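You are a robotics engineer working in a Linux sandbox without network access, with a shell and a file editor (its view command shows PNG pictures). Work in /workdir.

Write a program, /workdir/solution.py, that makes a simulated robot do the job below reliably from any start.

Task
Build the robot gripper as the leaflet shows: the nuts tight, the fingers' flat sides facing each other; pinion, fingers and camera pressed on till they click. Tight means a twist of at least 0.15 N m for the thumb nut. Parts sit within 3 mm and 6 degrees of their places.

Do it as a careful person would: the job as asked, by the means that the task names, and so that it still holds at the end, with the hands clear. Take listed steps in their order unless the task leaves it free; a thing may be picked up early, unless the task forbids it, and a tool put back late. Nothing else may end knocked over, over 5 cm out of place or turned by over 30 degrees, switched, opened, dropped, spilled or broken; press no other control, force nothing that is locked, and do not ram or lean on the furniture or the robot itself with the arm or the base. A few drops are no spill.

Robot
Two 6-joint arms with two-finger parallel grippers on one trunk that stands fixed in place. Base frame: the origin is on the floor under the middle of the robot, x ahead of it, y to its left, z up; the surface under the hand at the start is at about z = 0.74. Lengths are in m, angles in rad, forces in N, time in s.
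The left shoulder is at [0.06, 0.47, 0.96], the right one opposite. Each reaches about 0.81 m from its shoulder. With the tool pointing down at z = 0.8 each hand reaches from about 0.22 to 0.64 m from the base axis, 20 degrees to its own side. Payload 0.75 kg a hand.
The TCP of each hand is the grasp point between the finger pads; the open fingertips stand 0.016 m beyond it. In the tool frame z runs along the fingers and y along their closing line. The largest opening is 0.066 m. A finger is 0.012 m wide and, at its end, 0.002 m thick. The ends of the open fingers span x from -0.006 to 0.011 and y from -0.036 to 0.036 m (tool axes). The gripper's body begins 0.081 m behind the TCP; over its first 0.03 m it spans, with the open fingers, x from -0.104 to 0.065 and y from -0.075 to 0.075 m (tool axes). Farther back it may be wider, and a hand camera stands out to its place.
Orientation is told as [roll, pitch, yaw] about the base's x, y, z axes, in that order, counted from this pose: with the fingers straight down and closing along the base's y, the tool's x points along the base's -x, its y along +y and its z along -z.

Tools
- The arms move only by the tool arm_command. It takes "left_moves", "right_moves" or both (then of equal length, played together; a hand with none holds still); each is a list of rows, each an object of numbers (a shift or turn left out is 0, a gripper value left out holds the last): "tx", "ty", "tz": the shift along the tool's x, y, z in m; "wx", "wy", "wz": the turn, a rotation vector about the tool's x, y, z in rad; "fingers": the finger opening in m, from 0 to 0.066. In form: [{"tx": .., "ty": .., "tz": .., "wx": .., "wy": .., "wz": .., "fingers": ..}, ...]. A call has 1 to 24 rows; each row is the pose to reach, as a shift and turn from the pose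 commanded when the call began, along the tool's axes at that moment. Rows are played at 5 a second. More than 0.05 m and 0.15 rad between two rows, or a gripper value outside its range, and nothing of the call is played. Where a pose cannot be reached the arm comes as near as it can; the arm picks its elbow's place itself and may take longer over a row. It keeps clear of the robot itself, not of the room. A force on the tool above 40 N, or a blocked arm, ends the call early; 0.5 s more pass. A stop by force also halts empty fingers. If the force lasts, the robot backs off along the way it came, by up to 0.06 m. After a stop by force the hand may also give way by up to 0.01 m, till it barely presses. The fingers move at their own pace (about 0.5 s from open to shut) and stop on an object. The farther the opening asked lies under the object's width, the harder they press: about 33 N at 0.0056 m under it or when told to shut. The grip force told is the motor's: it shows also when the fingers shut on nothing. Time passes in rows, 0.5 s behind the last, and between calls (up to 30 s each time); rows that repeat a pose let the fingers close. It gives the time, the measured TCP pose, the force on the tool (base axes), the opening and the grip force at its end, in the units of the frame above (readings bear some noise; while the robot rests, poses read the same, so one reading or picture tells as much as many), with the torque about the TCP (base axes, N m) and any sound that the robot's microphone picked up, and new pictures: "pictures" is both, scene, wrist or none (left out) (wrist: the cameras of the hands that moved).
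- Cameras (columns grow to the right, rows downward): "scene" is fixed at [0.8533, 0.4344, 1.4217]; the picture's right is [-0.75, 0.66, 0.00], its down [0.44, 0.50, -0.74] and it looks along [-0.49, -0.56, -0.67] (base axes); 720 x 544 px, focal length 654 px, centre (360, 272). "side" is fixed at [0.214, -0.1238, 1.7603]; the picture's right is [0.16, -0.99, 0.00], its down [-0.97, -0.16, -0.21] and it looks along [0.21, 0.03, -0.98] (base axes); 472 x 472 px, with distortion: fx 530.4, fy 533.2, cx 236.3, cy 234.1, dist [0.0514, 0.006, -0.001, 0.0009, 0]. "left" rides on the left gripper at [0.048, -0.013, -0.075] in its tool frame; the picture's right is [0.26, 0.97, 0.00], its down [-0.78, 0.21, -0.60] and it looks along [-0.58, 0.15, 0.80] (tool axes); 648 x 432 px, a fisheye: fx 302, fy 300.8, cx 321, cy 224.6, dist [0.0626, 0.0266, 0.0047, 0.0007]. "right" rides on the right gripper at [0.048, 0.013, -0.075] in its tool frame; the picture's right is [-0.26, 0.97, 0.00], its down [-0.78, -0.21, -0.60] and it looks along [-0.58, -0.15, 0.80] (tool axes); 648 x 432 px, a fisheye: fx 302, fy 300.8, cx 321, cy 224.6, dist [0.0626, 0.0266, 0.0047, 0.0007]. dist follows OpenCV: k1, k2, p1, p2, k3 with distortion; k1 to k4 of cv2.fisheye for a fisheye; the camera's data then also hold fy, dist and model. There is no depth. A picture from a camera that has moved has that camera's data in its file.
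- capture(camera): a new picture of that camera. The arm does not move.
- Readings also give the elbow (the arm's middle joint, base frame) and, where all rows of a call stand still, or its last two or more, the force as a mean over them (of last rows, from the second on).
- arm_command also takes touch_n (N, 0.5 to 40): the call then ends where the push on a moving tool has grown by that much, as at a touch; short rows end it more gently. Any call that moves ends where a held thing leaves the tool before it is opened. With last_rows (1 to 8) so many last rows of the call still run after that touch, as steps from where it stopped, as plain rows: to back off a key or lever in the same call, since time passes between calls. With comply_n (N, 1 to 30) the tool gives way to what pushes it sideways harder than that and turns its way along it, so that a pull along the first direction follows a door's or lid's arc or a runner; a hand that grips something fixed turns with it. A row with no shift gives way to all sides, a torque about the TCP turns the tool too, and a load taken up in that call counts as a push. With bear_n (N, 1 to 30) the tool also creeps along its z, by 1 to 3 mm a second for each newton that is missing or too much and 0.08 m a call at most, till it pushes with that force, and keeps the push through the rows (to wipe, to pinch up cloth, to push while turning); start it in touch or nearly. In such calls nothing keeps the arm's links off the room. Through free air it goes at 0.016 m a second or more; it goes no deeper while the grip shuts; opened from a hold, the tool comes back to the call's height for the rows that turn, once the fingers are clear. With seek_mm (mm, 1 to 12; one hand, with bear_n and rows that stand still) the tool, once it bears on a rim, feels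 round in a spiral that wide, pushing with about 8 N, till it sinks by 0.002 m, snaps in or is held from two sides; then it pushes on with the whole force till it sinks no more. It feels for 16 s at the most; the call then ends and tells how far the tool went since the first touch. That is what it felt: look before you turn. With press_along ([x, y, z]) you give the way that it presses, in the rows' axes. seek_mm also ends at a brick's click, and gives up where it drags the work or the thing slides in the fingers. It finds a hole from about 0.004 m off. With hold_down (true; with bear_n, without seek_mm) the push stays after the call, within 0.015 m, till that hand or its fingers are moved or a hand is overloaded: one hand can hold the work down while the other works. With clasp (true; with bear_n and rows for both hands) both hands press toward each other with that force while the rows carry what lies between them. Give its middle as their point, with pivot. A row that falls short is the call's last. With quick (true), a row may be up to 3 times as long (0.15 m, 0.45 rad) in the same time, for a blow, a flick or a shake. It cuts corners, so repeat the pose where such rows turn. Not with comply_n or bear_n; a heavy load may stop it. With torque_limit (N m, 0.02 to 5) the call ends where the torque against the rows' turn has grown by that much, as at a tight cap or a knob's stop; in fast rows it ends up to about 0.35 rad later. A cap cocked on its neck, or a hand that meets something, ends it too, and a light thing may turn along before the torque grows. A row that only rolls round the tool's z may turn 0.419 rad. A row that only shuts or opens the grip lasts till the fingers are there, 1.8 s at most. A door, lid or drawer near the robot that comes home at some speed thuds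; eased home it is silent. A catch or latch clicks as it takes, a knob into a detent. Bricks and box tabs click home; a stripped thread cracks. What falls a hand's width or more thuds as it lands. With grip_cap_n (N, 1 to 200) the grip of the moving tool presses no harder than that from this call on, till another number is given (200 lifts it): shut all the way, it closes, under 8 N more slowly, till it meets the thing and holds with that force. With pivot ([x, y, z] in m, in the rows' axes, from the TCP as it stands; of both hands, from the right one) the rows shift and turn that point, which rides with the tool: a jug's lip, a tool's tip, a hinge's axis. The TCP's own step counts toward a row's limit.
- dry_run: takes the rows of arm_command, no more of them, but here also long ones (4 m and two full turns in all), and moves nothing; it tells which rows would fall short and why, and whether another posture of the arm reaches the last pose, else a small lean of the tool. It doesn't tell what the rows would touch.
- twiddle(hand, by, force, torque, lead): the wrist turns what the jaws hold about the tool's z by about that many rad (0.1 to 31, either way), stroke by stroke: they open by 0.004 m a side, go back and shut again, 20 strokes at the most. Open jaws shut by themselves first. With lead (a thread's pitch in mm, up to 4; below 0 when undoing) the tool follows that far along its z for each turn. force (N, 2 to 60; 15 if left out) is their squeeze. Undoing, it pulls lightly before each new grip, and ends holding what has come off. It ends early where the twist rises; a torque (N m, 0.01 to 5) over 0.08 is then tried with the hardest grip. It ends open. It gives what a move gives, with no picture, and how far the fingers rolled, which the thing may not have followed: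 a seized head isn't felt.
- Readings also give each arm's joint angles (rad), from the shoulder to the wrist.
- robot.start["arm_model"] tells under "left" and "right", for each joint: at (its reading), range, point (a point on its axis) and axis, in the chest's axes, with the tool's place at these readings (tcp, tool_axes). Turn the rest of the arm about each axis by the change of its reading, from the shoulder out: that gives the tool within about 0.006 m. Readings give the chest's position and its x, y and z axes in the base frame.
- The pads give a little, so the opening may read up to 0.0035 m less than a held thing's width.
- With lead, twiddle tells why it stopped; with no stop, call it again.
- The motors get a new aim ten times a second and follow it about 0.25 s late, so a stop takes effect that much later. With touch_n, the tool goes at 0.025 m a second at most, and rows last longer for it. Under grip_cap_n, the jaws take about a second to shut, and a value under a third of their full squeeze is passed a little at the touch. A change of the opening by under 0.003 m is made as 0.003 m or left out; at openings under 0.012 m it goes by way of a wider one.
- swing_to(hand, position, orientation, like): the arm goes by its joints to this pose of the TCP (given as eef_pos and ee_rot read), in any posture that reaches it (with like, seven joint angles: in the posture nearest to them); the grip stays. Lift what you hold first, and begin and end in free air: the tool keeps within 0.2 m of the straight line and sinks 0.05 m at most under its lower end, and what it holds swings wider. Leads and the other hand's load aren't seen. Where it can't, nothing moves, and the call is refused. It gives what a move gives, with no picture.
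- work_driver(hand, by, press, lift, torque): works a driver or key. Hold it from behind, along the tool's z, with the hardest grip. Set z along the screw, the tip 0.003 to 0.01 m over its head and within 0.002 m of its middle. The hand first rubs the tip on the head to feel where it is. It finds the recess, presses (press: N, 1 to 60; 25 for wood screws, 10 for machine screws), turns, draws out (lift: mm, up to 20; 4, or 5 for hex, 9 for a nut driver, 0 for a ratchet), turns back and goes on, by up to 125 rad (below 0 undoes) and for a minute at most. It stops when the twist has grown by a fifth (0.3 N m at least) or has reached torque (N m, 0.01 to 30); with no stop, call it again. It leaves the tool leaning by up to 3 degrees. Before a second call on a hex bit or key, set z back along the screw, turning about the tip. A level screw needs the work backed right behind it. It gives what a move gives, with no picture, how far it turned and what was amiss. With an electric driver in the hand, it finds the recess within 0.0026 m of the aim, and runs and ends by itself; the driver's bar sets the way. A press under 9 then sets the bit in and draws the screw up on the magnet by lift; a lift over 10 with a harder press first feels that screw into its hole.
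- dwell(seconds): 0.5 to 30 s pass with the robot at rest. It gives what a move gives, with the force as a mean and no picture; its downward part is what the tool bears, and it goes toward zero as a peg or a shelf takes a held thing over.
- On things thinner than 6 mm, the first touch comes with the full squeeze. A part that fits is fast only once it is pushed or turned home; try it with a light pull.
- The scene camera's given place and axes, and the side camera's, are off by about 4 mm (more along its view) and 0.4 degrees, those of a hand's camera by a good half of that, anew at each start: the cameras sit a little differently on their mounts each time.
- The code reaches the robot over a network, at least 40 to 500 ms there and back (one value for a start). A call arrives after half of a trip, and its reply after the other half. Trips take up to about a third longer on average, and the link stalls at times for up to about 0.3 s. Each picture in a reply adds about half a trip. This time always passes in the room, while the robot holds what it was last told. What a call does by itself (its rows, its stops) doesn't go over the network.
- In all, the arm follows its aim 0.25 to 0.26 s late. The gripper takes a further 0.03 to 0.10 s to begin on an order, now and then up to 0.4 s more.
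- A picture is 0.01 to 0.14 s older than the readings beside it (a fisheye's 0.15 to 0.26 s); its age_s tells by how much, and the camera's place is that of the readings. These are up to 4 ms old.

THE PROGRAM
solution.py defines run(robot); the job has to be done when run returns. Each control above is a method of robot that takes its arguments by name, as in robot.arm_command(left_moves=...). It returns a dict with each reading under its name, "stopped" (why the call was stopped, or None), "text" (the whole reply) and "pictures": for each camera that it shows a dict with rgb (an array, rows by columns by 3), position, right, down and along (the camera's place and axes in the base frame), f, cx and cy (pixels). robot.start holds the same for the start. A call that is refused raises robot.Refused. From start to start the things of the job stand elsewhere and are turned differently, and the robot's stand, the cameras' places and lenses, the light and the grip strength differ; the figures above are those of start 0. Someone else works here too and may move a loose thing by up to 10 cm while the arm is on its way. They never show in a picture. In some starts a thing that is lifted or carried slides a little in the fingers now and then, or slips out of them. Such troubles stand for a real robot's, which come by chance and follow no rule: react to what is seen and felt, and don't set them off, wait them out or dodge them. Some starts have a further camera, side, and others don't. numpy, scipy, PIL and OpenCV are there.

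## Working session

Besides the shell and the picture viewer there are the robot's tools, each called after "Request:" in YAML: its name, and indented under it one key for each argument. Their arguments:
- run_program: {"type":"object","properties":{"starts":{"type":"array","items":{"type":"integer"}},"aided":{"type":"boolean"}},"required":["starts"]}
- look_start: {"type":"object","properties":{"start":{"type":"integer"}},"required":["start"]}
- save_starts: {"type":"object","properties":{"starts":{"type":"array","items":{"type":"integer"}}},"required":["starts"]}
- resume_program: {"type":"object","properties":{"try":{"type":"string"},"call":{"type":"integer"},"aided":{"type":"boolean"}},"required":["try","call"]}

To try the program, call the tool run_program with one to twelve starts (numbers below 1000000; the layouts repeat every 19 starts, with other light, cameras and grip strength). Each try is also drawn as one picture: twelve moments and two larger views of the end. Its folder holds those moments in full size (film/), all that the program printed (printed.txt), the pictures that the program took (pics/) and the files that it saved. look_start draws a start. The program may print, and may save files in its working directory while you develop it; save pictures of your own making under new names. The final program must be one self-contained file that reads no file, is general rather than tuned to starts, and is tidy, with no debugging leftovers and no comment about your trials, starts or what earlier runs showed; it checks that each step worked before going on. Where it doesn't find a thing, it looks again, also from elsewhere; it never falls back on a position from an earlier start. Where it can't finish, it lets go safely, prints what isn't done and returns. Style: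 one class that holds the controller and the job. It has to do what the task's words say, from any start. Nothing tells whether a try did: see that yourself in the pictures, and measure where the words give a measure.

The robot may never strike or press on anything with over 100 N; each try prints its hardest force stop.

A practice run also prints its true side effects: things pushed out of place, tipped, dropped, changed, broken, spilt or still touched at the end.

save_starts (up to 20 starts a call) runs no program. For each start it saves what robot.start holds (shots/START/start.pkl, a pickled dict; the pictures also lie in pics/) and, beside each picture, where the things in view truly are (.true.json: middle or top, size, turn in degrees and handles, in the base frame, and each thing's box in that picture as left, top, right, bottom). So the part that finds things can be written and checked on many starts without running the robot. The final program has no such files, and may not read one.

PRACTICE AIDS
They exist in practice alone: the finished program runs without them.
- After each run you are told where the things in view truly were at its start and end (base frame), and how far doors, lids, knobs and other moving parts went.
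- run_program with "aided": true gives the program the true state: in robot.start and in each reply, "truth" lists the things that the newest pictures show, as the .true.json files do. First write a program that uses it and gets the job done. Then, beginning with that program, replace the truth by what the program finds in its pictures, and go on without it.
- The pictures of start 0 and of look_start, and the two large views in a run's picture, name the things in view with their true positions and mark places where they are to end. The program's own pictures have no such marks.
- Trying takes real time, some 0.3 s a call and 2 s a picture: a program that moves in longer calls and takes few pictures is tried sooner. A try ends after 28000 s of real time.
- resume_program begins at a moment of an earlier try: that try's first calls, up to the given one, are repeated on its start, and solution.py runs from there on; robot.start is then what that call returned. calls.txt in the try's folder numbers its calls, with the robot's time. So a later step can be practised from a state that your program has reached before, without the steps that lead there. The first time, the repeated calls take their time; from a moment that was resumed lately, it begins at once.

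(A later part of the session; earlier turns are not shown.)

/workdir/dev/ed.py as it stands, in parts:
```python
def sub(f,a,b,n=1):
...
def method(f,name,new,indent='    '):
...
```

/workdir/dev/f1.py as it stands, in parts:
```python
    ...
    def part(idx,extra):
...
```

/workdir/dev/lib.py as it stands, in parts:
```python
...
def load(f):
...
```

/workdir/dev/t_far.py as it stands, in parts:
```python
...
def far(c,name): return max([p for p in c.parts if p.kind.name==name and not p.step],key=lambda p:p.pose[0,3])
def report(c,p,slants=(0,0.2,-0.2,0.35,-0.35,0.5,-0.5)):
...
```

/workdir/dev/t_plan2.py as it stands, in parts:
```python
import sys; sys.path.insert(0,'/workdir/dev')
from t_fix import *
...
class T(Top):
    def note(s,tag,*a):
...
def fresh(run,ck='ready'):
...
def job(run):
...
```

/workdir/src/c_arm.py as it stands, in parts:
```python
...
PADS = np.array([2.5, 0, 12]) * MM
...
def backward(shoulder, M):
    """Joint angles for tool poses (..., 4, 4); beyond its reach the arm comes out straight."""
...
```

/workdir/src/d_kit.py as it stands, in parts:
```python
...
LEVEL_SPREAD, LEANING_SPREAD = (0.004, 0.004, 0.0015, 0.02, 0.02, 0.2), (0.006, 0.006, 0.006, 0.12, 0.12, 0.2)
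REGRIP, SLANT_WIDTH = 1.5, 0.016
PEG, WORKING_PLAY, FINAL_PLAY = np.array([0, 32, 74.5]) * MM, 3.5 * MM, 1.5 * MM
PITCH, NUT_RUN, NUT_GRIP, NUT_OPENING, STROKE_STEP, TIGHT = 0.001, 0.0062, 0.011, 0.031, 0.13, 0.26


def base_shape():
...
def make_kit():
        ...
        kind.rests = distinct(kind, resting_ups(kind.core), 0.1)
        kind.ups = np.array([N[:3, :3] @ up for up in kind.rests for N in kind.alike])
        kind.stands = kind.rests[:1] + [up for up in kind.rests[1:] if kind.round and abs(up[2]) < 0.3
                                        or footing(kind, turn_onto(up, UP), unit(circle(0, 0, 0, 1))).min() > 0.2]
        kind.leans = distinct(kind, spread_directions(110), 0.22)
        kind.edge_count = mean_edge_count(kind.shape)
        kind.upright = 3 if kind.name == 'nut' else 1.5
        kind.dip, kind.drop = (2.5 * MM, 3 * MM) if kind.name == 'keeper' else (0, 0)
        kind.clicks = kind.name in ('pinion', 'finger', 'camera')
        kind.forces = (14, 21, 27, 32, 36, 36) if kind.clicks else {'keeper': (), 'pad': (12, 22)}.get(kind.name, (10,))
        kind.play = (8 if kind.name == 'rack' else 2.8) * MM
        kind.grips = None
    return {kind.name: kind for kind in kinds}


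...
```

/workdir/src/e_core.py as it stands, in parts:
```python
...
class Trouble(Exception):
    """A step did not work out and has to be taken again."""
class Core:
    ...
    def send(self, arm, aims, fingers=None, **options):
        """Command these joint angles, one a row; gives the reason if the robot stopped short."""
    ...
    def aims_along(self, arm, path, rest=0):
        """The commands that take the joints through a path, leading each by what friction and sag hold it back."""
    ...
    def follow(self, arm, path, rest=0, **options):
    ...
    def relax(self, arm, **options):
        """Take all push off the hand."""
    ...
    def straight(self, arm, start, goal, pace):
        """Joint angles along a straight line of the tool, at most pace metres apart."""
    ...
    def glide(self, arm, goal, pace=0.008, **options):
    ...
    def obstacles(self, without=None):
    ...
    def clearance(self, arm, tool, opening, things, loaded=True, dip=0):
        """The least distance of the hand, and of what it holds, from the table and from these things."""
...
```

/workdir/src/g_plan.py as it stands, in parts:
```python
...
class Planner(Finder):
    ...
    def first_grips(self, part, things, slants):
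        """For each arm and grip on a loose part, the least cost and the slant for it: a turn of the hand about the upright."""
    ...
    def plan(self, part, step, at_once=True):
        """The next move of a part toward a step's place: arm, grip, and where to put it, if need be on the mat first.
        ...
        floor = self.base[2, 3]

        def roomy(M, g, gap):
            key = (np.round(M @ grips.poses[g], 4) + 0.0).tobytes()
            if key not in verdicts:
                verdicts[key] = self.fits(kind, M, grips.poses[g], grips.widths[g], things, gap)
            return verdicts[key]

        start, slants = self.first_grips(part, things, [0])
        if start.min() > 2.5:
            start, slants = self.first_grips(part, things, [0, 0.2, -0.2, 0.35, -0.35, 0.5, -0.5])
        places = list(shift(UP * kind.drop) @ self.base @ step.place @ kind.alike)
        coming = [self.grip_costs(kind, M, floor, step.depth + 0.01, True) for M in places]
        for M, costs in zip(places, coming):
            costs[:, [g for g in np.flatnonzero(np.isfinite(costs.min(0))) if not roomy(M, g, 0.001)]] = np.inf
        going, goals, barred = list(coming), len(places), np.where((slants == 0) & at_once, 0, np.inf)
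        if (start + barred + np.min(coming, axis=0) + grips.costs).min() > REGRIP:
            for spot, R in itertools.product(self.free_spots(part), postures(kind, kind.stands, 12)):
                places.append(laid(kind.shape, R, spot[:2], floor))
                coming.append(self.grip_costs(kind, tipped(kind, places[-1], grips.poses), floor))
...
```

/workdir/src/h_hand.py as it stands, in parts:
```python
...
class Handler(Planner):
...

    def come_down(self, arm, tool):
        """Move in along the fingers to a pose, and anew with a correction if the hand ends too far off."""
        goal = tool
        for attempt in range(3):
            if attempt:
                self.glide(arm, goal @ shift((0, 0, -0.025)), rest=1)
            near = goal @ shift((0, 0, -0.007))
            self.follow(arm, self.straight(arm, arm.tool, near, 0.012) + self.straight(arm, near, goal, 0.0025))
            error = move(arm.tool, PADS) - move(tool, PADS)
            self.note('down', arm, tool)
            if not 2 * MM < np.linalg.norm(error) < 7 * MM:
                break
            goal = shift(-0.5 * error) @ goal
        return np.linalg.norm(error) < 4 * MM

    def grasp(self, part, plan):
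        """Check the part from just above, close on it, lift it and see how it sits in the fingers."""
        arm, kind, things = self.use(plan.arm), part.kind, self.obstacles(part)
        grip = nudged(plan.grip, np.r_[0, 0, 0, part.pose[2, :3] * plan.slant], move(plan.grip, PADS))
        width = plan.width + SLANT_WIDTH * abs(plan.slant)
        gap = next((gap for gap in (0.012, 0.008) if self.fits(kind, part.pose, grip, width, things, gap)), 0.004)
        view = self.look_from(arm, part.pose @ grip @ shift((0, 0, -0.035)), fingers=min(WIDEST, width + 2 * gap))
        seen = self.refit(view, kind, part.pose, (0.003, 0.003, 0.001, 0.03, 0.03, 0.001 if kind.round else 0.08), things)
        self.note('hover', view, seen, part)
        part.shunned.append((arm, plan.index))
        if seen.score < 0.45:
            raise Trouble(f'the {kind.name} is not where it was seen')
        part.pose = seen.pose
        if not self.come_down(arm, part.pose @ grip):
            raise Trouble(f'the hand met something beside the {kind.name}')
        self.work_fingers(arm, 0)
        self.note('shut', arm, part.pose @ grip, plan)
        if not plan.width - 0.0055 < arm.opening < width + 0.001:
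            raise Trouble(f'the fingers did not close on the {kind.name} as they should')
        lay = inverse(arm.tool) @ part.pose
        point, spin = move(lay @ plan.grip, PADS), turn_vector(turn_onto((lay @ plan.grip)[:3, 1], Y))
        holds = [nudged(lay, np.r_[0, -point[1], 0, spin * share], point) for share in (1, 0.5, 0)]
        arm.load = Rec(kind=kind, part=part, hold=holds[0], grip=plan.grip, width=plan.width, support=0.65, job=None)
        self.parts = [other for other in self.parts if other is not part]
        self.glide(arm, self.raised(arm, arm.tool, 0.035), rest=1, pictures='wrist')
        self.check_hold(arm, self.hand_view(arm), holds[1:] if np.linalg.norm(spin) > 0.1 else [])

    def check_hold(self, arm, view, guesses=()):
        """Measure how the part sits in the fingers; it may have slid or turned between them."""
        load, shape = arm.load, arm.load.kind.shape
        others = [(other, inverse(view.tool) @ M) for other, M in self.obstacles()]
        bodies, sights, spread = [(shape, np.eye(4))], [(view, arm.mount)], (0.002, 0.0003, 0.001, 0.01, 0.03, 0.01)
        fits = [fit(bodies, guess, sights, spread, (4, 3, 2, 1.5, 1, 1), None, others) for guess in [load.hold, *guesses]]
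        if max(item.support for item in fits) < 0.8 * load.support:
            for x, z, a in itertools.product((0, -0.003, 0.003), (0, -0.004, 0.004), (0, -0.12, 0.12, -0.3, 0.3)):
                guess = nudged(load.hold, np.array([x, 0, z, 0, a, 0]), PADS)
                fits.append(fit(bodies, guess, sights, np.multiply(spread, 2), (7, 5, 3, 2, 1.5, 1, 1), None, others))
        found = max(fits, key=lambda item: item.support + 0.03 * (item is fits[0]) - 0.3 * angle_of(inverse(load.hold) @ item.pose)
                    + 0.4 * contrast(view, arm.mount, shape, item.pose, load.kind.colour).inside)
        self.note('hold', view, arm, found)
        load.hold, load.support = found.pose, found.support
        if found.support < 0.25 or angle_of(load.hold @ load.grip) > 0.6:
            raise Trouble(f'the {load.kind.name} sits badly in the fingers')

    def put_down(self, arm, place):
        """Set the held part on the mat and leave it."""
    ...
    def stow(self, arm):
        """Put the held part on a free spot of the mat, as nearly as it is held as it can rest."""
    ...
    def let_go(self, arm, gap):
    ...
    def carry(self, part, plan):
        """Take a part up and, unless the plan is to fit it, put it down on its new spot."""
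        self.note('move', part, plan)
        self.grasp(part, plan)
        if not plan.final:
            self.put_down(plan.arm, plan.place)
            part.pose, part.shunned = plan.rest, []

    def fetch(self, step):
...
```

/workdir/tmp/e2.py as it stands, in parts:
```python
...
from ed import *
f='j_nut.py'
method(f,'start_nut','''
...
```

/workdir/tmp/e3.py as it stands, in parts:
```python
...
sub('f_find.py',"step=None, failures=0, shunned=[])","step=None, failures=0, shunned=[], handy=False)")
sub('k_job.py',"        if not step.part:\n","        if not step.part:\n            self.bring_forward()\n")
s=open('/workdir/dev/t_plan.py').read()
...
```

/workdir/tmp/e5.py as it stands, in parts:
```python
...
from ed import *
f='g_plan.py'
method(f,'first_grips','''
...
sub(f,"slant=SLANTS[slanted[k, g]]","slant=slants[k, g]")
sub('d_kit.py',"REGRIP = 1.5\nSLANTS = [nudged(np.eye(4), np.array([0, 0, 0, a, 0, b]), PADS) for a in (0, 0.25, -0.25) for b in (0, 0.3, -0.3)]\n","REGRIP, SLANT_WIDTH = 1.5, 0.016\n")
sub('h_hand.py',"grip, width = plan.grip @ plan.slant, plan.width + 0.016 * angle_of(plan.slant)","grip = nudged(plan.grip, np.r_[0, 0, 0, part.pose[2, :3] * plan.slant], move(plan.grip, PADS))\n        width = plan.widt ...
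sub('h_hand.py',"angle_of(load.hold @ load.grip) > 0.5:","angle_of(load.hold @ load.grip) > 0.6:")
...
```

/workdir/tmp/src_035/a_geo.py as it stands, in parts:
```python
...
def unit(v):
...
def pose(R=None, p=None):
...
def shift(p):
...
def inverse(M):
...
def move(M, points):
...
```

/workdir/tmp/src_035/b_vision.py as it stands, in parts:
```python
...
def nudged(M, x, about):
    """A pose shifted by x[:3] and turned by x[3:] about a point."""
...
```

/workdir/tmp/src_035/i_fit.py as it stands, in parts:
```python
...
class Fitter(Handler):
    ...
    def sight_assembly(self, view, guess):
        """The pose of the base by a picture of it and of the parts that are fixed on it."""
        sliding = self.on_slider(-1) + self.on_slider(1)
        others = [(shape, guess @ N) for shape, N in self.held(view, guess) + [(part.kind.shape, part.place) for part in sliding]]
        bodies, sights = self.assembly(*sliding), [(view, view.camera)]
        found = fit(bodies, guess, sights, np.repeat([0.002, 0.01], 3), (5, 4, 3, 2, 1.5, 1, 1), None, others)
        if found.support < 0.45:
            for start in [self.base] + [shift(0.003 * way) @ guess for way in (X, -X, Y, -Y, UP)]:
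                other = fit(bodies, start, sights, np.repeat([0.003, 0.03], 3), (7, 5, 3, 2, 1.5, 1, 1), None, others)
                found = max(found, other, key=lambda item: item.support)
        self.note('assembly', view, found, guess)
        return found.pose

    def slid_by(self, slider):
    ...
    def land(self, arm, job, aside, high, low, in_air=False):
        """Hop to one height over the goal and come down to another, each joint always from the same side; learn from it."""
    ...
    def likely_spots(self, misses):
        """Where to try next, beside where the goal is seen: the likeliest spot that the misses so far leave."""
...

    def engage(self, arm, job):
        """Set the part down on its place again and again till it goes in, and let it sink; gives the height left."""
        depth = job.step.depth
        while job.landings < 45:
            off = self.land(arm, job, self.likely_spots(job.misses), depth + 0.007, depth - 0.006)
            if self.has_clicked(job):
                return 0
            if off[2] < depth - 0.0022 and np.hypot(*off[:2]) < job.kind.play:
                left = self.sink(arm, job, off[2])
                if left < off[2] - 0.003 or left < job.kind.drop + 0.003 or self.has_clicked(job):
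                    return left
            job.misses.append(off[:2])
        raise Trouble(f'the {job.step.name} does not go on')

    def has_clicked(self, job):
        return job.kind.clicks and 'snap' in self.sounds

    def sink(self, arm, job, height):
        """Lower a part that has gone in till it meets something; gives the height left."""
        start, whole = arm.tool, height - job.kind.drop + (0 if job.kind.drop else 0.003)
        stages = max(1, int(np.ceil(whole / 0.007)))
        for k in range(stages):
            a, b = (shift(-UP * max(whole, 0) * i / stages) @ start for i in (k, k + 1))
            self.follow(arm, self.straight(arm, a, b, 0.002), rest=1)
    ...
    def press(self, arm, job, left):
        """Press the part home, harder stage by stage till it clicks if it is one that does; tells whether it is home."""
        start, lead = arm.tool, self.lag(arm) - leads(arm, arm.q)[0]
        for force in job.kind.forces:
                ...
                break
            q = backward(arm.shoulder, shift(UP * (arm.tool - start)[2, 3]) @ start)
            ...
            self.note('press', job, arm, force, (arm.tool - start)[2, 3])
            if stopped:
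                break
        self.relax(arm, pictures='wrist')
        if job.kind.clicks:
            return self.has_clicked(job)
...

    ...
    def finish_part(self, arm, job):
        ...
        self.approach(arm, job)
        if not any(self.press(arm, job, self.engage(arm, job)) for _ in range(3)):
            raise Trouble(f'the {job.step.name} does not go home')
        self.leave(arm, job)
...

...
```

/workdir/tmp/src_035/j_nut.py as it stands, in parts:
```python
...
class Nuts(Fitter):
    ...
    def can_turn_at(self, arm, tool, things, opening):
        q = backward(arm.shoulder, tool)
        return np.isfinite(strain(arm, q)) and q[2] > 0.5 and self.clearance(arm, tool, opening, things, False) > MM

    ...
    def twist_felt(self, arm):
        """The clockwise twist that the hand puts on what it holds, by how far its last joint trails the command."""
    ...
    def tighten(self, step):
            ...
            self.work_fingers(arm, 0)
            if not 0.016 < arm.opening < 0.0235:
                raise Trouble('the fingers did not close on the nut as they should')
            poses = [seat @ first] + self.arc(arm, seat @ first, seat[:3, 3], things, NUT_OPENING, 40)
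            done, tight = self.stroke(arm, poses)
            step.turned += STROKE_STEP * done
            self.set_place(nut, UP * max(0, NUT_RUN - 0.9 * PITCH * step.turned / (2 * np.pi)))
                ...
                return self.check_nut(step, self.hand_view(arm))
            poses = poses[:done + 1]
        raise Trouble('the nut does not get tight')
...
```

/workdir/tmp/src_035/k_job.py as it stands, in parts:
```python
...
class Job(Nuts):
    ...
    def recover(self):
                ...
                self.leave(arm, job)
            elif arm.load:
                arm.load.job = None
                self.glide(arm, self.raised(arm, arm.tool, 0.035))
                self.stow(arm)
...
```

```bash
cd /workdir; python dev/st_land.py 035 x | cut -c1-700; cat > dev/st_hold.py <<'E'
import re,sys,glob,collections
import numpy as np
for f in sorted(glob.glob('/workdir/runs/%s_start*/log.txt'%sys.argv[1])):
    on=False;st=f.split('/')[3].split('start')[1]
    for l in open(f):
        if ' MOVE ' in l:
            on=l.split()[3]==sys.argv[2] and 'final' in l; out=st+' '+l.split('elbow')[0].split('final')[-1]+l[l.index(' w '):].strip()+' : '; n=0
        elif on and ' hold ' in l:
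            v=np.array(re.search(r'in \S+ \[(.*?)\]',l).group(1).split(),float); n+=1
            if n<8: out+='%.1f '%v[2]
        elif on and ' TRY ' in l and n<8: out+='(z%s) '%l.split(' z ')[1].split()[0]
        elif on and ' HOME ' in l: out+='HOME'+l.split('HOME')[1].split(']')[0]+'] '
        elif on and ('DONE' in l or 'TROUBLE' in l): print(out); on=False
E
python dev/st_hold.py 035 pad; python dev/st_hold.py 035 pinion
```

```text
servo 1:2(-0.4,0.3) 10:2(0.4,-0.3) 11:2(-0.1,-0.4) 12:2(-0.4,-0.4) 13:2(0.0,0.1) 17:3(-0.3,0.2) 2:2(0.1,-0.4) 3:2(0.4,0.1) 4:3(-0.6,0.5) 5:2(-0.5,0.3) 7:2(-0.5,-0.8) 8:2(-0.2,0.4)
track 1:45!(8.5,1.4) 1:3(2.6,0.4) 10:2(0.7,0.1) 11:2(1.3,0.8) 12:45!(3.9,3.2) 12:45!(-2.1,-12.2) 12:4(0.8,1.7) 13:2(0.2,0.2) 17:4(0.6,1.7) 2:2(0.0,0.2) 3:2(-0.6,0.1) 4:2(1.4,0.8) 5:2(0.3,-0.3) 7:2(0.5,-0.6) 8:3(1.6,-0.6)
pinion 1:2(-0.1,0.8) 10:2(0.4,-0.1) 11:5(-0.5,0.1) 12:2(-0.2,0.0) 13:2(0.1,-0.3) 17:7(-0.1,-0.4) 2:5(-0.4,0.0) 3:45!(1.2,0.7) 3:2(0.1,-0.7) 4:2(-0.0,0.5) 5:2(0.1,-0.2) 7:3(0.5,-0.2) 8:3(-0.4,-0.6)
rack 1:2(-0.2,0.5) 1:3(0.4,-1.9) 10:2(-1.0,0.7) 10:2(0.4,-0.5) 11:2(-0.1,-0.7) 11:2(0.2,-0.1) 12:2(0.1,0.1) 12:3(-0.4,-0.6) 13:3(-1.4,-0.4) 13:2(-0.4,0.7) 17:3(-0.5,-0.9) 17:2(-0.2,0.4) 2:2(-0.8,0.7) 2:2(0.4,-0.0) 3:3(-0.2,-0.1) 3:2(0.6,1.2) 4:3(-0.2,0.4) 4:2(0.1,-0.5) 5:2(0.3,0.0) 5:2(-0.3,0.1) 7:2(0.7,-0.7) 8:3(-0.8,-0.2) 8:2(0.9,0.9)
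keeper 1:2(1.4,-0.1) 1:4(-0.1,1.2) 10:2(0.4,0.7) 10:3(0.4,0.6) 11:2(-0.5,-0.2) 11:2(0.5,-0.1) 12:2(-0.2,0.8) 12:2(0.7,0.1) 13:3(1.0,-1.1) 13:2(-0.5,-0.9) 17:4!(0.1,0.9) 17:2(0.8,-0.2) 17:6(-0.3,-0.4) 2:2(-0.9,-0.4) 2:2(0.8,0.2) 3:6(-0.4,-1.3) 3:2(0.2,0.1) 4:2(-0.7,0.5) 4:2(0.2,-0.2) 5:6(-0.3,-0.7) 5:2(0.6,0.2) 8:2(-0.9,-0.9) 8:2(-0.4,0.2)
nut 1:1(1.4,0.8) 1:2(0.5,0.5) 1:2(-0.7,-0.2) 1:2(1.6,-0.9) 10:2(-0.8,0.1) 10:2(-0.6,-0.6) 10:2(0.3,0.2) 10:2(-0.2,-0.4) 11:2(0.5,0.6) 11:2(-1.0,-0.2) 11:2(-1.1,-0.5) 11:3(-0.5,-0.6) 12:2(-0.4,0.2) 12:2(-0.4,-0.0) 12:2(-0.5,-0.3) 13:2(-0.4,-0.1) 13:2(-0.7,-0.2) 13:2(-0.4,-0.6) 17:2(0.1,0.2) 17:2(-0.0,-0.3) 17:2(-0.1,-0.3) 17:2(-0.1,0.3) 2:2(0.4,-0.6) 2:2(-1.0,-0.3) 2:2(-1.0,0.2) 2:2(-0.5,0.1) 3:2(-0.2,-0.1) 3:2(-0.5,0.0) 3:2(-0.6,-0.6) 3:2(-0.1,0.2) 4:2(0.7,0.2) 4:2(-0.4,-0.9) 4:2(0.3,0.0) 4:2(-0.1,-0.3) 5:2!(-0.2,-0.2) 5:16!(-8.6,5.7) 5:5!(-1.8,-3.6) 5:16!(-5.7,-4.2) 8:2(0.5,0.2) 8:2(-0.5,0.4) 8:2(0.3,0.2) 8:2(0.3,-0.1)
finger 1:2(0.2,0.1) 1:3(-0.1,-0.3) 10:2(-0.2,-0.3) 10:2(0.2,-0.0) 11:2(1.1,-1.4) 17:2(-0.0,-0.9) 17:2(0.3,1.0) 2:4(0.0,0.2) 2:2(-0.2,0.2) 3:2(0.0,-0.5) 3:2(-0.7,-0.5) 4:2(0.3,0.0) 4:2(0.0,-0.1) 8:2(-0.2,-0.1) 8:2(-0.5,-0.0)
pad 1:45!(0.3,-0.3) 1:8(-0.4,0.2) 1:2(0.4,-0.4) 10:2(0.1,0.1) 10:6(-0.8,0.8) 17:3(-0.7,-0.1) 2:2(-0.5,0.7) 2:3(0.0,-0.4) 3:2(-0.8,-0.2) 3:3(0.2,-0.2) 4:2(0.1,-1.3) 4:2(0.8,-0.2) 8:2(-0.4,-0.6) 8:3(-0.1,-0.2)
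camera 1:2(0.7,0.2) 10:45!(-0.3,0.9) 10:2(0.6,0.3) 2:2(0.3,-0.3) 3:45!(-0.7,-0.1) 3:6(-1.0,0.5) 4:2(0.5,-0.1) 8:2(0.5,0.3)
1  [15, 15] w 18 [ 0.  0. 11.] : -1.4 0.8 0.6 (z2.7) 0.6 (z1.7) 0.4 (z0.1) 0.2 (z0.9) 0.2 (z0.5) 
1  [15, 15] w 18 [ 0.  0. 11.] : -1.2 -0.6 -0.1 (z10.3) 0.3 (z0.6) 0.0 (z-6.7) 0.8 HOME [0.6 0.8 4.8] 0.6 (z3.1) HOME [0.2 0.7 6.1] HOME [-0.5  0.5  2.6] 
1  [30, 30] w 18 [ 0.  0. 11.] : -0.1 0.3 0.2 (z9.6) -0.0 (z-4.0) -0.1 HOME [-0.9  0.1  2.7] 
10  [30, 30] w 18 [ 0.  0. 11.] : -1.1 -0.2 -0.1 (z8.9) -0.0 (z-4.6) 0.4 HOME [-0.7  2.   0.2] 
10  [22, 23] w 18 [ 0.  0. 11.] : -4.4 0.1 0.3 (z10.6) 0.1 (z-3.8) 0.7 (z-1.1) -2.6 (z-5.8) -4.9 HOME [-1.3  3.  -9.4] HOME [-1.9  0.2 -1.8] 
17  [15, 15] w 18 [ 0.  0. 11.] : -1.0 0.4 0.5 (z9.3) 0.6 (z0.4) 0.1 (z-5.8) 0.6 HOME [-1. -0.  2.] 
2  [0, 0] w 18 [ 0.  0. 11.] : 
2  [8, 8] w 18 [ 0.  0. 11.] : -1.0 -0.1 0.2 (z9.1) 0.3 (z-4.2) 0.7 HOME [-0.4  0.7  2.1] 
2  [8, 8] w 18 [ 0.  0. 11.] : -5.7 0.4 0.0 (z6.5) 0.2 (z-4.0) -0.1 (z-4.2) 1.1 HOME [ 0.4 -0.2 -2.1] 
3  [7, 8] w 18 [ 0.  0. 11.] : -0.5 0.1 -0.1 (z9.9) -0.3 (z-6.9) -0.0 HOME [-0.3  0.3  0.9] 
3  [15, 15] w 18 [ 0.  0. 11.] : -0.8 -0.2 -0.0 (z4.9) -0.0 (z-1.8) 0.1 (z-4.2) 0.1 HOME [0.3 0.4 0.8] 
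4  [8, 8] w 18 [ 0.  0. 11.] : -0.4 -0.0 -0.1 (z8.2) 0.2 (z-2.9) 0.6 HOME [ 0.2 -0.9  1. ] 
4  [0, 0] w 18 [ 0.  0. 11.] : -0.6 -0.4 0.2 (z9.1) 0.0 (z-2.3) 0.5 HOME [ 0.2  0.9 -0.1] 
8  [0, 0] w 18 [ 0.  0. 11.] : -1.5 -0.6 -0.3 (z7.6) -0.4 (z-5.8) 1.0 HOME [ 0.   0.7 -2.3] 
8  [0, 0] w 18 [ 0.  0. 11.] : -1.5 -0.0 -0.2 (z5.9) -0.2 (z-1.3) -0.2 (z-3.3) 0.9 HOME [0.4 0.8 1. ] 
1  [15, 15] w 13 [ 0.  -0.  15.5] : -0.4 -0.3 0.1 (z8.7) 0.0 (z-5.2) 
10  [15, 15] w 13 [ 0.  -0.  15.5] : -0.1 -0.0 -0.0 (z7.1) -0.1 (z-5.1) 
11  [1, 0] w 13 [ 0.  0. 13.] : 0.6 0.3 -0.1 (z7.9) -0.3 (z-0.7) 0.2 (z-0.5) 0.1 (z-0.0) -0.1 (z-4.7) 
12  [15, 15] w 13 [ 0.   0.  15.5] : 0.2 -0.3 0.1 (z7.2) 0.3 (z-5.4) 
13  [0, 0] w 13 [ 0.  0. 13.] : 0.1 -0.3 -0.4 (z7.2) -0.2 (z-5.6) 
17  [14, 15] w 13 [ 0.   0.  15.5] : -0.3 -0.2 -0.3 (z6.8) -0.1 (z-0.8) -0.0 (z-1.5) 0.1 (z-1.0) 0.1 (z-1.5) 
2  [0, 0] w 13 [ 0.  0. 13.] : 0.5 -0.3 -0.2 (z5.8) -0.1 (z-0.9) 0.0 (z-0.9) 0.0 (z-1.4) -0.1 (z-3.8) 
3  [29, 30] w 13 [ 0.   0.  15.5] : 0.3 -1.2 -0.7 (z5.7) 0.0 (z-0.6) 0.2 (z0.2) 0.3 (z0.4) 0.1 (z-4.8) 
3  [30, 30] w 13 [ 0.   0.  15.5] : -0.3 0.0 -0.2 (z7.9) -0.1 (z-5.6) 
4  [0, 0] w 13 [ 0.  0. 13.] : -2.2 0.6 0.1 (z6.5) 0.3 (z-5.7) 
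5  [1, 0] w 13 [ 0.  0. 13.] : -0.1 -0.3 -0.2 (z7.8) -0.1 (z-5.8) 
7  [0, 0] w 13 [ 0.  0. 13.] : 
7  [1, 0] w 13 [ 0.  0. 13.] : -1.7 0.2 0.1 (z8.8) -0.0 (z-1.5) -0.1 (z-6.2) 
8  [8, 8] w 13 [ 0.   0.  15.5] : 2.3 -0.4 -0.2 (z9.7) 0.2 (z-0.3) 0.2 (z-4.6) 
```

```bash
cd /workdir; for s in 1 2 3 4 8 10 11 12 13 17; do grep -E "  turned|creep|STROKE" runs/035_start$s/log.txt | awk '/turned/{t=$0; c=""} /creep/{c=c" "$6} /STROKE/{if(c!=""){sub(/.*turned /,"",t); sub(/\[.*/,"",t); print substr(t,1,18), substr(t,length(t)-11), "|", c, "|", $7,$8,$9,$11,$12}}'; done
```

```text
stopped in row 19   twist 0.01  |  0.18 0.37 | 17 of 23 6.12 True
stopped in row 18   twist 0.03  |  0.21 0.31 | 16 of 20 6.25 True
stopped in row 13   twist 0.03  |  0.27 | 12 of 40 6.10 True
stopped in row 3 ( twist -0.01  |  0.37 | 20 of 40 6.50 True
stopped in row 7 ( twist -0.02  |  0.03 0.22 0.41 | 6 of 18 5.98 True
stopped in row 15  twist -0.02  |  0.28 | 38 of 40 6.12 True
stopped in row 9 (  twist 0.02  |  0.21 0.25 0.28 | 7 of 40 6.25 True
 twist 0.17   twist 0.17  |  0.15 0.07 0.16 0.24 0.17 0.24 0.29 | 40 of 40 6.12 True
stopped in row 16   twist 0.04  |  0.37 | 15 of 17 5.77 True
stopped in row 9 (  twist 0.00  |  0.22 0.25 0.26 0.12 0.38 | 8 of 40 6.27 True
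stopped in row 7 (  twist 0.02  |  0.24 0.36 | 6 of 20 6.17 True
 twist 0.16   twist 0.16  |  0.15 0.11 0.22 0.21 0.26 0.34 | 40 of 40 6.17 True
stopped in row 15   twist 0.02  |  0.25 0.27 | 38 of 40 6.06 True
stopped in row 13   twist 0.02  |  0.26 0.22 0.45 | 12 of 16 6.04 True
 twist 0.25   twist 0.25  |  0.33 | 40 of 40 6.08 True
stopped in row 9 ( twist -0.01  |  0.17 0.18 0.21 0.33 | 8 of 23 6.04 True
stopped in row 18  twist -0.03  |  0.39 | 16 of 20 6.21 True
 twist 0.14   twist 0.14  |  0.11 0.07 0.18 0.13 0.15 0.19 0.24 0.29 | 40 of 40 6.10 True
stopped in row 17  twist -0.00  |  0.26 0.34 | 40 of 40 6.17 True
 twist 0.23   twist 0.23  |  0.19 0.12 0.09 0.09 0.06 -0.00 -0.01 0.12 | 40 of 40 6.10 False
stopped in row 4 (  twist 0.03  |  0.30 | 2 of 40 6.15 True
stopped in row 4 ( twist -0.01  |  0.29 | 3 of 20 6.08 True
stopped in row 6 ( twist -0.02  |  0.25 0.16 0.25 0.22 0.49 | 5 of 13 6.48 True
 twist 0.18   twist 0.18  |  0.27 | 40 of 40 6.17 True
stopped in row 15   twist 0.00  |  0.27 | 14 of 16 6.12 True
stopped in row 15   twist 0.00  |  0.30 | 38 of 40 6.08 True
stopped in row 8 ( twist -0.05  |  0.41 | 7 of 18 6.02 True
stopped in row 17   twist 0.00  |  0.31 | 40 of 40 6.17 True
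 twist 0.20   twist 0.20  |  0.20 0.25 0.34 | 17 of 17 6.06 True
stopped in row 18  twist -0.01  |  0.39 | 17 of 21 6.12 True
stopped in row 9 (  twist 0.02  |  0.20 0.31 | 6 of 21 6.06 True
stopped in row 13  twist -0.01  |  0.26 0.29 | 12 of 40 6.17 True
stopped in row 6 (  twist 0.02  |  0.16 0.16 0.25 0.33 | 5 of 17 6.02 True
stopped in row 15  twist -0.03  |  0.33 | 38 of 40 6.10 True
 twist 0.13   twist 0.13  |  0.22 0.24 0.26 0.25 0.31 | 40 of 40 6.10 True
stopped in row 12  twist -0.02  |  0.34 | 11 of 20 6.15 True
stopped in row 7 (  twist 0.03  |  0.42 | 6 of 21 6.06 True
stopped in row 16   twist 0.03  |  0.36 | 15 of 40 6.23 True
stopped in row 12   twist 0.01  |  0.22 0.26 0.20 0.15 0.39 | 11 of 40 6.31 True
```

```bash
cd /workdir; cat > tmp/e1.py <<'E'
import sys; sys.path.insert(0,'/workdir/dev')
from ed import *
sub('g_plan.py','''        start, slants = self.first_grips(part, things, [0])
        if start.min() > 2.5:
            start, slants = self.first_grips(part, things, [0, 0.2, -0.2, 0.35, -0.35, 0.5, -0.5])
''','''        for count, good_enough in ((1, 2.5), (7, 4), (len(SLANTS), np.inf)):
            start, slants = self.first_grips(part, things, SLANTS[:count])
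            if start.min() < good_enough:
                break
''')
sub('d_kit.py','REGRIP, SLANT_WIDTH = 1.5, 0.016\n','REGRIP, SLANT_WIDTH = 1.5, 0.016\nSLANTS = [0] + [sign * angle for angle in (0.2, 0.35, 0.5, 0.6, 0.7, 0.8) for sign in (1, -1)]\n')
method('h_hand.py','come_down','''
    def come_down(self, arm, tool):
        """Move in along the fingers to a pose, and anew with a correction if the hand ends too far off."""
        correction = np.zeros(3)
        for attempt in range(3):
            goal = tool @ shift(correction)
            if attempt:
                self.glide(arm, goal @ shift((0, 0, -0.025)), rest=1)
            near = goal @ shift((0, 0, -0.007))
            self.follow(arm, self.straight(arm, arm.tool, near, 0.012) + self.straight(arm, near, goal, 0.0025))
            error = move(inverse(tool) @ arm.tool, PADS) - PADS
            self.note('down', arm, tool)
            if not 2 * MM < np.linalg.norm(error) < 7 * MM:
                break
            correction = np.minimum(correction - 0.5 * error, (np.inf, np.inf, MM))
        return np.linalg.norm(error) < 4 * MM
''')
sub('h_hand.py','''        grip = nudged(plan.grip, np.r_[0, 0, 0, part.pose[2, :3] * plan.slant], move(plan.grip, PADS))
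''','''        grip, halfway = (nudged(plan.grip, np.r_[0, 0, 0, part.pose[2, :3] * plan.slant * share], move(plan.grip, PADS))
                         for share in (1, 0.5))
''')
sub('h_hand.py','hold=holds[0], grip=plan.grip,','hold=holds[0], grip=halfway,')
sub('h_hand.py','''        load.hold, load.support = found.pose, found.support
''','''        middle = move(found.pose, shape.middle)
        slid, sight = middle - move(load.hold, shape.middle), unit(middle - arm.mount[:3, 3])
        only_depth = load.job and shape.radius < 0.02 and np.linalg.norm(np.cross(slid, sight)) < 0.5 * MM
        load.hold, load.support = shift(-sight * (slid @ sight) * bool(only_depth)) @ found.pose, found.support
''')
sub('h_hand.py','''        """Measure how the part sits in the fingers; it may have slid or turned between them."""
''','''        """Measure how the part sits in the fingers; it may have slid or turned between them.

        The picture tells a small part's distance poorly, so a change of that alone is not believed."""
''')
sub('h_hand.py','''        if not plan.final:
            self.put_down(plan.arm, plan.place)
            part.pose, part.shunned = plan.rest, []
''','''        if plan.slant:
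            self.stow(plan.arm)
            part.shunned = []
        elif not plan.final:
            self.put_down(plan.arm, plan.place)
            part.pose, part.shunned = plan.rest, []
''')
# recover
sub('k_job.py','''            elif arm.load:
                arm.load.job = None
''','''            elif arm.load and np.linalg.norm((arm.tool @ arm.load.hold - arm.load.part.pose)[:3, 3]) < 0.008:
                self.let_go(arm, 0.004)
            elif arm.load:
                arm.load.job = None
''')
# assembly
sub('i_fit.py','''        """The pose of the base by a picture of it and of the parts that are fixed on it."""''','''        """The pose of the base by a picture of it and of the parts that are fixed on it; the guess if too little shows."""''')
sub('i_fit.py','''        if found.support < 0.45:
            for start in''','''        if found.support < 0.45 and found.count > 50:
            for start in''')
sub('i_fit.py','''        self.note('assembly', view, found, guess)
        return found.pose
''','''        self.note('assembly', view, found, guess)
        return found.pose if found.support > 0.3 and found.count > 50 else guess
''')
method('i_fit.py','engage','''
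    def engage(self, arm, job):
        """Set the part down on its place again and again till it goes in, and let it sink; gives the height left."""
        depth = job.step.depth
        while job.landings < 20 and (job.landings < 4 or self.has_room(arm, job)):
            off = self.land(arm, job, self.likely_spots(job.misses), depth + 0.007, depth - 0.006)
            left, aside = off[2], np.hypot(*off[:2])
            if self.has_clicked(job):
                return 0
            job.misses.append(off[:2])
            if left < depth - 0.0022 and aside < job.kind.play:
                left = self.sink(arm, job, left)
                if left < off[2] - 0.003 or left < job.kind.drop + 0.003 or self.has_clicked(job):
                    return left
            if job.kind.snug and left < depth - 0.0012 and aside < 1.5 * MM:
                return left
        raise Trouble(f'the {job.step.name} does not go on')

    def has_room(self, arm, job):
        """Whether the fingers, as they now hold the part, can follow it all the way to its place."""
        tool = self.base @ shift(UP * job.kind.drop) @ job.goal @ inverse(arm.load.hold)
        return self.clearance(arm, tool, arm.load.width, self.obstacles(), False) > -1.5 * MM
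''')
sub('i_fit.py','''            if stopped:
                break
        self.relax(arm, pictures='wrist')
''','''            if stopped or force > 20 and left - (start - arm.tool)[2, 3] > job.step.depth - 0.003 > 0.005:
                break
        self.relax(arm, pictures='wrist')
''')
sub('i_fit.py','for _ in range(3)):\n            raise Trouble(f\'the {job.step.name} does not go home','for _ in range(5 if job.kind.snug else 3)):\n            raise Trouble(f\'the {job.step.name} does not go home')
sub('d_kit.py',"        kind.clicks = kind.name in ('pinion', 'finger', 'camera')\n","        kind.clicks, kind.snug = kind.name in ('pinion', 'finger', 'camera'), kind.name in ('camera', 'pad')\n")
# nuts
sub('j_nut.py','q[2] > 0.5 and','q[2] > 0.55 and')
sub('j_nut.py','''            done, tight = self.stroke(arm, poses)
''','''            done, tight = self.stroke(arm, poses, step.turned / (2 * np.pi))
''')
sub('j_nut.py','poses = poses[:done + 1]','poses = poses[:round(done) + 1]')
method('j_nut.py','stroke','''
    def stroke(self, arm, poses, turns):
        """Turn a gripped nut, which has had so many turns, through some tool poses; gives the steps made and whether it is tight.

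        Where the twist rises the hand creeps on and feels it; near the thread's end some of the way is kept for that."""
        path = backward(arm.shoulder, shift(-UP * 0.003) @ np.array(poses))
        path = np.array([np.interp(np.arange(5 * len(path) - 4) / 5, np.arange(len(path)), angles) for angles in path.T]).T
        near_end = (turns + len(poses) * STROKE_STEP / (2 * np.pi)) * PITCH > NUT_RUN - 0.8 * MM and len(poses) > 6
        needed = max(0.15, TIGHT - 0.05 * max(0, turns - NUT_RUN / PITCH - 0.5))
        done, end = 0, len(path) - 1 - 15 * near_end
        while done + 5 <= end:
            stopped = self.send(arm, self.aims_along(arm, path[done + 5:end + 1:5], rest=1), torque_limit=0.16)
            done = max(done, int(np.argmin(np.abs(path - arm.q) @ (1, 1, 1, 1, 1, 5)))) if stopped else end - (end - done) % 5
            self.note('turned', arm, stopped, self.twist_felt(arm))
            if arm.opening < NUT_HELD[0]:
                raise Trouble('the nut slipped out of the fingers')
            if stopped or near_end and self.twist_felt(arm) > 0.11:
                for done in range(done + 2, min(done + 17, len(path)), 2):
                    self.follow(arm, path[done - 1:done + 1], rest=1)
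                    self.note('creep', arm, done, self.twist_felt(arm))
                    if self.twist_felt(arm) > needed:
                        return done / 5, True
        return done / 5, False
''')
sub('j_nut.py','if not 0.016 < arm.opening < 0.0235:','if not NUT_HELD[0] < arm.opening < NUT_HELD[1]:')
sub('d_kit.py','0.031, 0.13, 0.26\n','0.031, 0.13, 0.26\nNUT_HELD = (0.016, 0.0235)\n')
E
python tmp/e1.py; sed -n '/def press/,/def fit_part/p' src/i_fit.py; python dev/t_plan2.py 17 13 5 11
```

```text
    def press(self, arm, job, left):
        """Press the part home, harder stage by stage till it clicks if it is one that does; tells whether it is home."""
        start, lead = arm.tool, self.lag(arm) - leads(arm, arm.q)[0]
        for force in job.kind.forces:
            if self.has_clicked(job) or arm.force[2] > 32 or (start - arm.tool)[2, 3] > max(left, 0) + 0.004:
                break
            q = backward(arm.shoulder, shift(UP * (arm.tool - start)[2, 3]) @ start)
            before, lead = lead, self.push(arm, force)
            stopped = self.send(arm, [q + leads(arm, q)[0] + before + (lead - before) * share for share in (0.4, 0.7, 1, 1)])
            self.note('press', job, arm, force, (arm.tool - start)[2, 3])
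            if stopped or force > 20 and left - (start - arm.tool)[2, 3] > job.step.depth - 0.003 > 0.005:
                break
        self.relax(arm, pictures='wrist')
        if job.kind.clicks:
            return self.has_clicked(job)
        off = self.observe(arm, job)
        self.note('home', job, off, arm)
        return -0.004 < off[2] < job.kind.drop + 0.0035 and np.hypot(*off[:2]) < job.kind.play

    def fit_part(self, step):
stock 11 16
start 11: pinion[l7>7 e1.17, l20>20 e1.36, l50>28 e1.72, l0>0 e1.70 c0.0] 61s
start 13: EARLYFAIL keeper; EARLY camera [104.  23.] r22>22 e0.76; EARLY nut [140. -21.] r22>22 e0.69; keeper[FAIL [ 90. 215.]] 58s
start 17: EARLY nut [88. 45.] l22>22 e0.67; EARLY pad [123. -25.] r~0.70 37>28 e0.70; pad[r52>37 e1.74 c2.8] 44s
stock 5 16
   rack score 0.90 sup 0.64 [-11.  -8.  -1.] tilt 13 true 11
   pad score 0.96 sup 0.82 [-10.  -4.  -0.] tilt 1 true 0
   rack score 0.95 sup 0.65 [-11.  -4.  -1.] tilt 11 true 11
   pad score 0.95 sup 0.73 [-11.  -4.  -1.] tilt 0 true 0
   finger score 0.95 sup 0.77 [-10.  -8.  -1.] tilt 0 true 0
   nut score 0.96 sup 0.85 [-11.  -5.  -1.] tilt 0 true 0
   nut score 0.96 sup 0.86 [-8. -5. -1.] tilt 0 true 0
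   nut score 0.94 sup 0.81 [-12.  -3.  -0.] tilt 0 true 0
   nut score 0.95 sup 0.81 [-12.  -3.  -0.] tilt 0 true 0
   camera score 0.85 sup 0.64 [-9. -6.  2.] tilt 2 true 0
start 5: EARLY camera [120.  60.] r24>22 e0.37; EARLY nut [91. -9.] r7>7 e0.61; 46s
```

```bash
cd /workdir; for s in 1 2 3 4 5 7 8 10 11 12 13 17; do grep -E "\] ready" runs/035_start$s/log.txt | cut -c1-120; python - <<E
import sys; sys.path.insert(0,'dev')
import json,glob
f=glob.glob('shots/$s/pics/*scene.true.json')
d=json.load(open(f[0])); d=d if isinstance(d,list) else d.get('things',d)
print('   ',[ (t.get('name'),t.get('middle') or t.get('top'),t.get('turn')) for t in d if 'base' in t.get('name','')])
E
done; grep -E "MOVE keeper|inspect keeper" runs/035_start13/log.txt | cut -c1-200
```

```text
[31 116] ready rms 1.07 [457.4   5.7 748.6   0.    0.    0.5] 16 []
    []
[31 124] ready rms 0.68 [462.7 -98.1 751.2   0.    0.    0.1] 16 []
    []
[31 136] ready rms 0.63 [462.2 -51.4 749.1   0.    0.   -0.2] 16 [('nut', np.float64(0.65))]
    []
[30 107] ready rms 0.70 [470.7  98.6 749.8   0.    0.   -0.6] 16 []
    []
[31 119] ready rms 1.01 [ 455.1 -104.3  749.4    0.     0.    -0.2] 16 []
    []
[33 140] ready rms 0.60 [ 407.9 -147.7  749.7    0.     0.     0.5] 15 []
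    []
[32 122] ready rms 1.07 [ 457.3 -106.5  749.5    0.     0.    -0.6] 16 []
    []
[32 138] ready rms 0.82 [516.1  48.3 750.    0.    0.   -0. ] 16 []
    []
[31 109] ready rms 0.82 [465.5  97.8 749.1   0.    0.   -0.1] 16 []
    []
[32 117] ready rms 0.81 [461.7  -3.1 749.1   0.    0.   -0.7] 15 []
    []
[32 128] ready rms 0.80 [461.  -98.7 749.5   0.    0.    0.1] 16 []
    []
[32 120] ready rms 0.66 [460.4  -2.5 750.5   0.    0.   -0.2] 16 [('nut', np.float64(0.67))]
    []
[34 150] inspect keeper 0.86 rival 0.78 tilt 0 [ 89. 216.  14.] #1
[34 150] MOVE keeper left down [7, 8] elbow [np.float64(0.6), np.float64(0.94)] w 15 [ 0.  15.   3.5]
[167 567] inspect keeper 1.10 rival 0.48 tilt 0 [-124.   80.    2.] #91
[167 567] MOVE keeper right final [0, 0] elbow [np.float64(1.01), np.float64(0.74)] w 15 [0.  0.  3.5]
[183 615] inspect keeper 0.87 rival 0.58 tilt 0 [ 43. 216.  14.] #108
[183 615] MOVE keeper left down [0, 0] elbow [np.float64(0.73), np.float64(0.85)] w 15 [0.  0.  3.5]
[193 651] inspect keeper 1.03 rival 0.58 tilt 0 [-124.   88.    2.] #112
[193 651] MOVE keeper right final [0, 0] elbow [np.float64(0.96), np.float64(1.0)] w 15 [0.  0.  3.5]
```

```bash
cd /workdir; cat > tmp/k.py <<'E'
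import sys; sys.path.insert(0,'/workdir/dev')
from t_far import *
c,n=fresh('035_start13','ready'); p=far(c,'keeper'); print((inverse(c.base)@p.pose).round(4)); report(c,p,(0,))
for k,M in pickle.load(open('/workdir/tmp/stk13.pkl','rb')):
    if k=='keeper': print((inverse(c.base)@M).round(4))
    if k=='keeper' and M[0,3]>0.53: p.pose=M; report(c,p,(0,))
E
python tmp/k.py
```

```text
[[ 0.03  0.01 -1.    0.09]
 [ 0.01  1.    0.01  0.22]
 [ 1.   -0.01  0.03  0.02]
 [ 0.    0.    0.    1.  ]]
keeper [ 88.3 215.2  18.3] feasible 0
[[ 1.    0.   -0.01  0.04]
 [-0.    1.    0.    0.21]
 [ 0.01 -0.    1.    0.01]
 [ 0.    0.    0.    1.  ]]
[[ 0.03  0.01 -1.    0.09]
 [ 0.01  1.    0.01  0.21]
 [ 1.   -0.01  0.03  0.02]
 [ 0.    0.    0.    1.  ]]
keeper [ 87.8 215.   18.3] feasible 0
```

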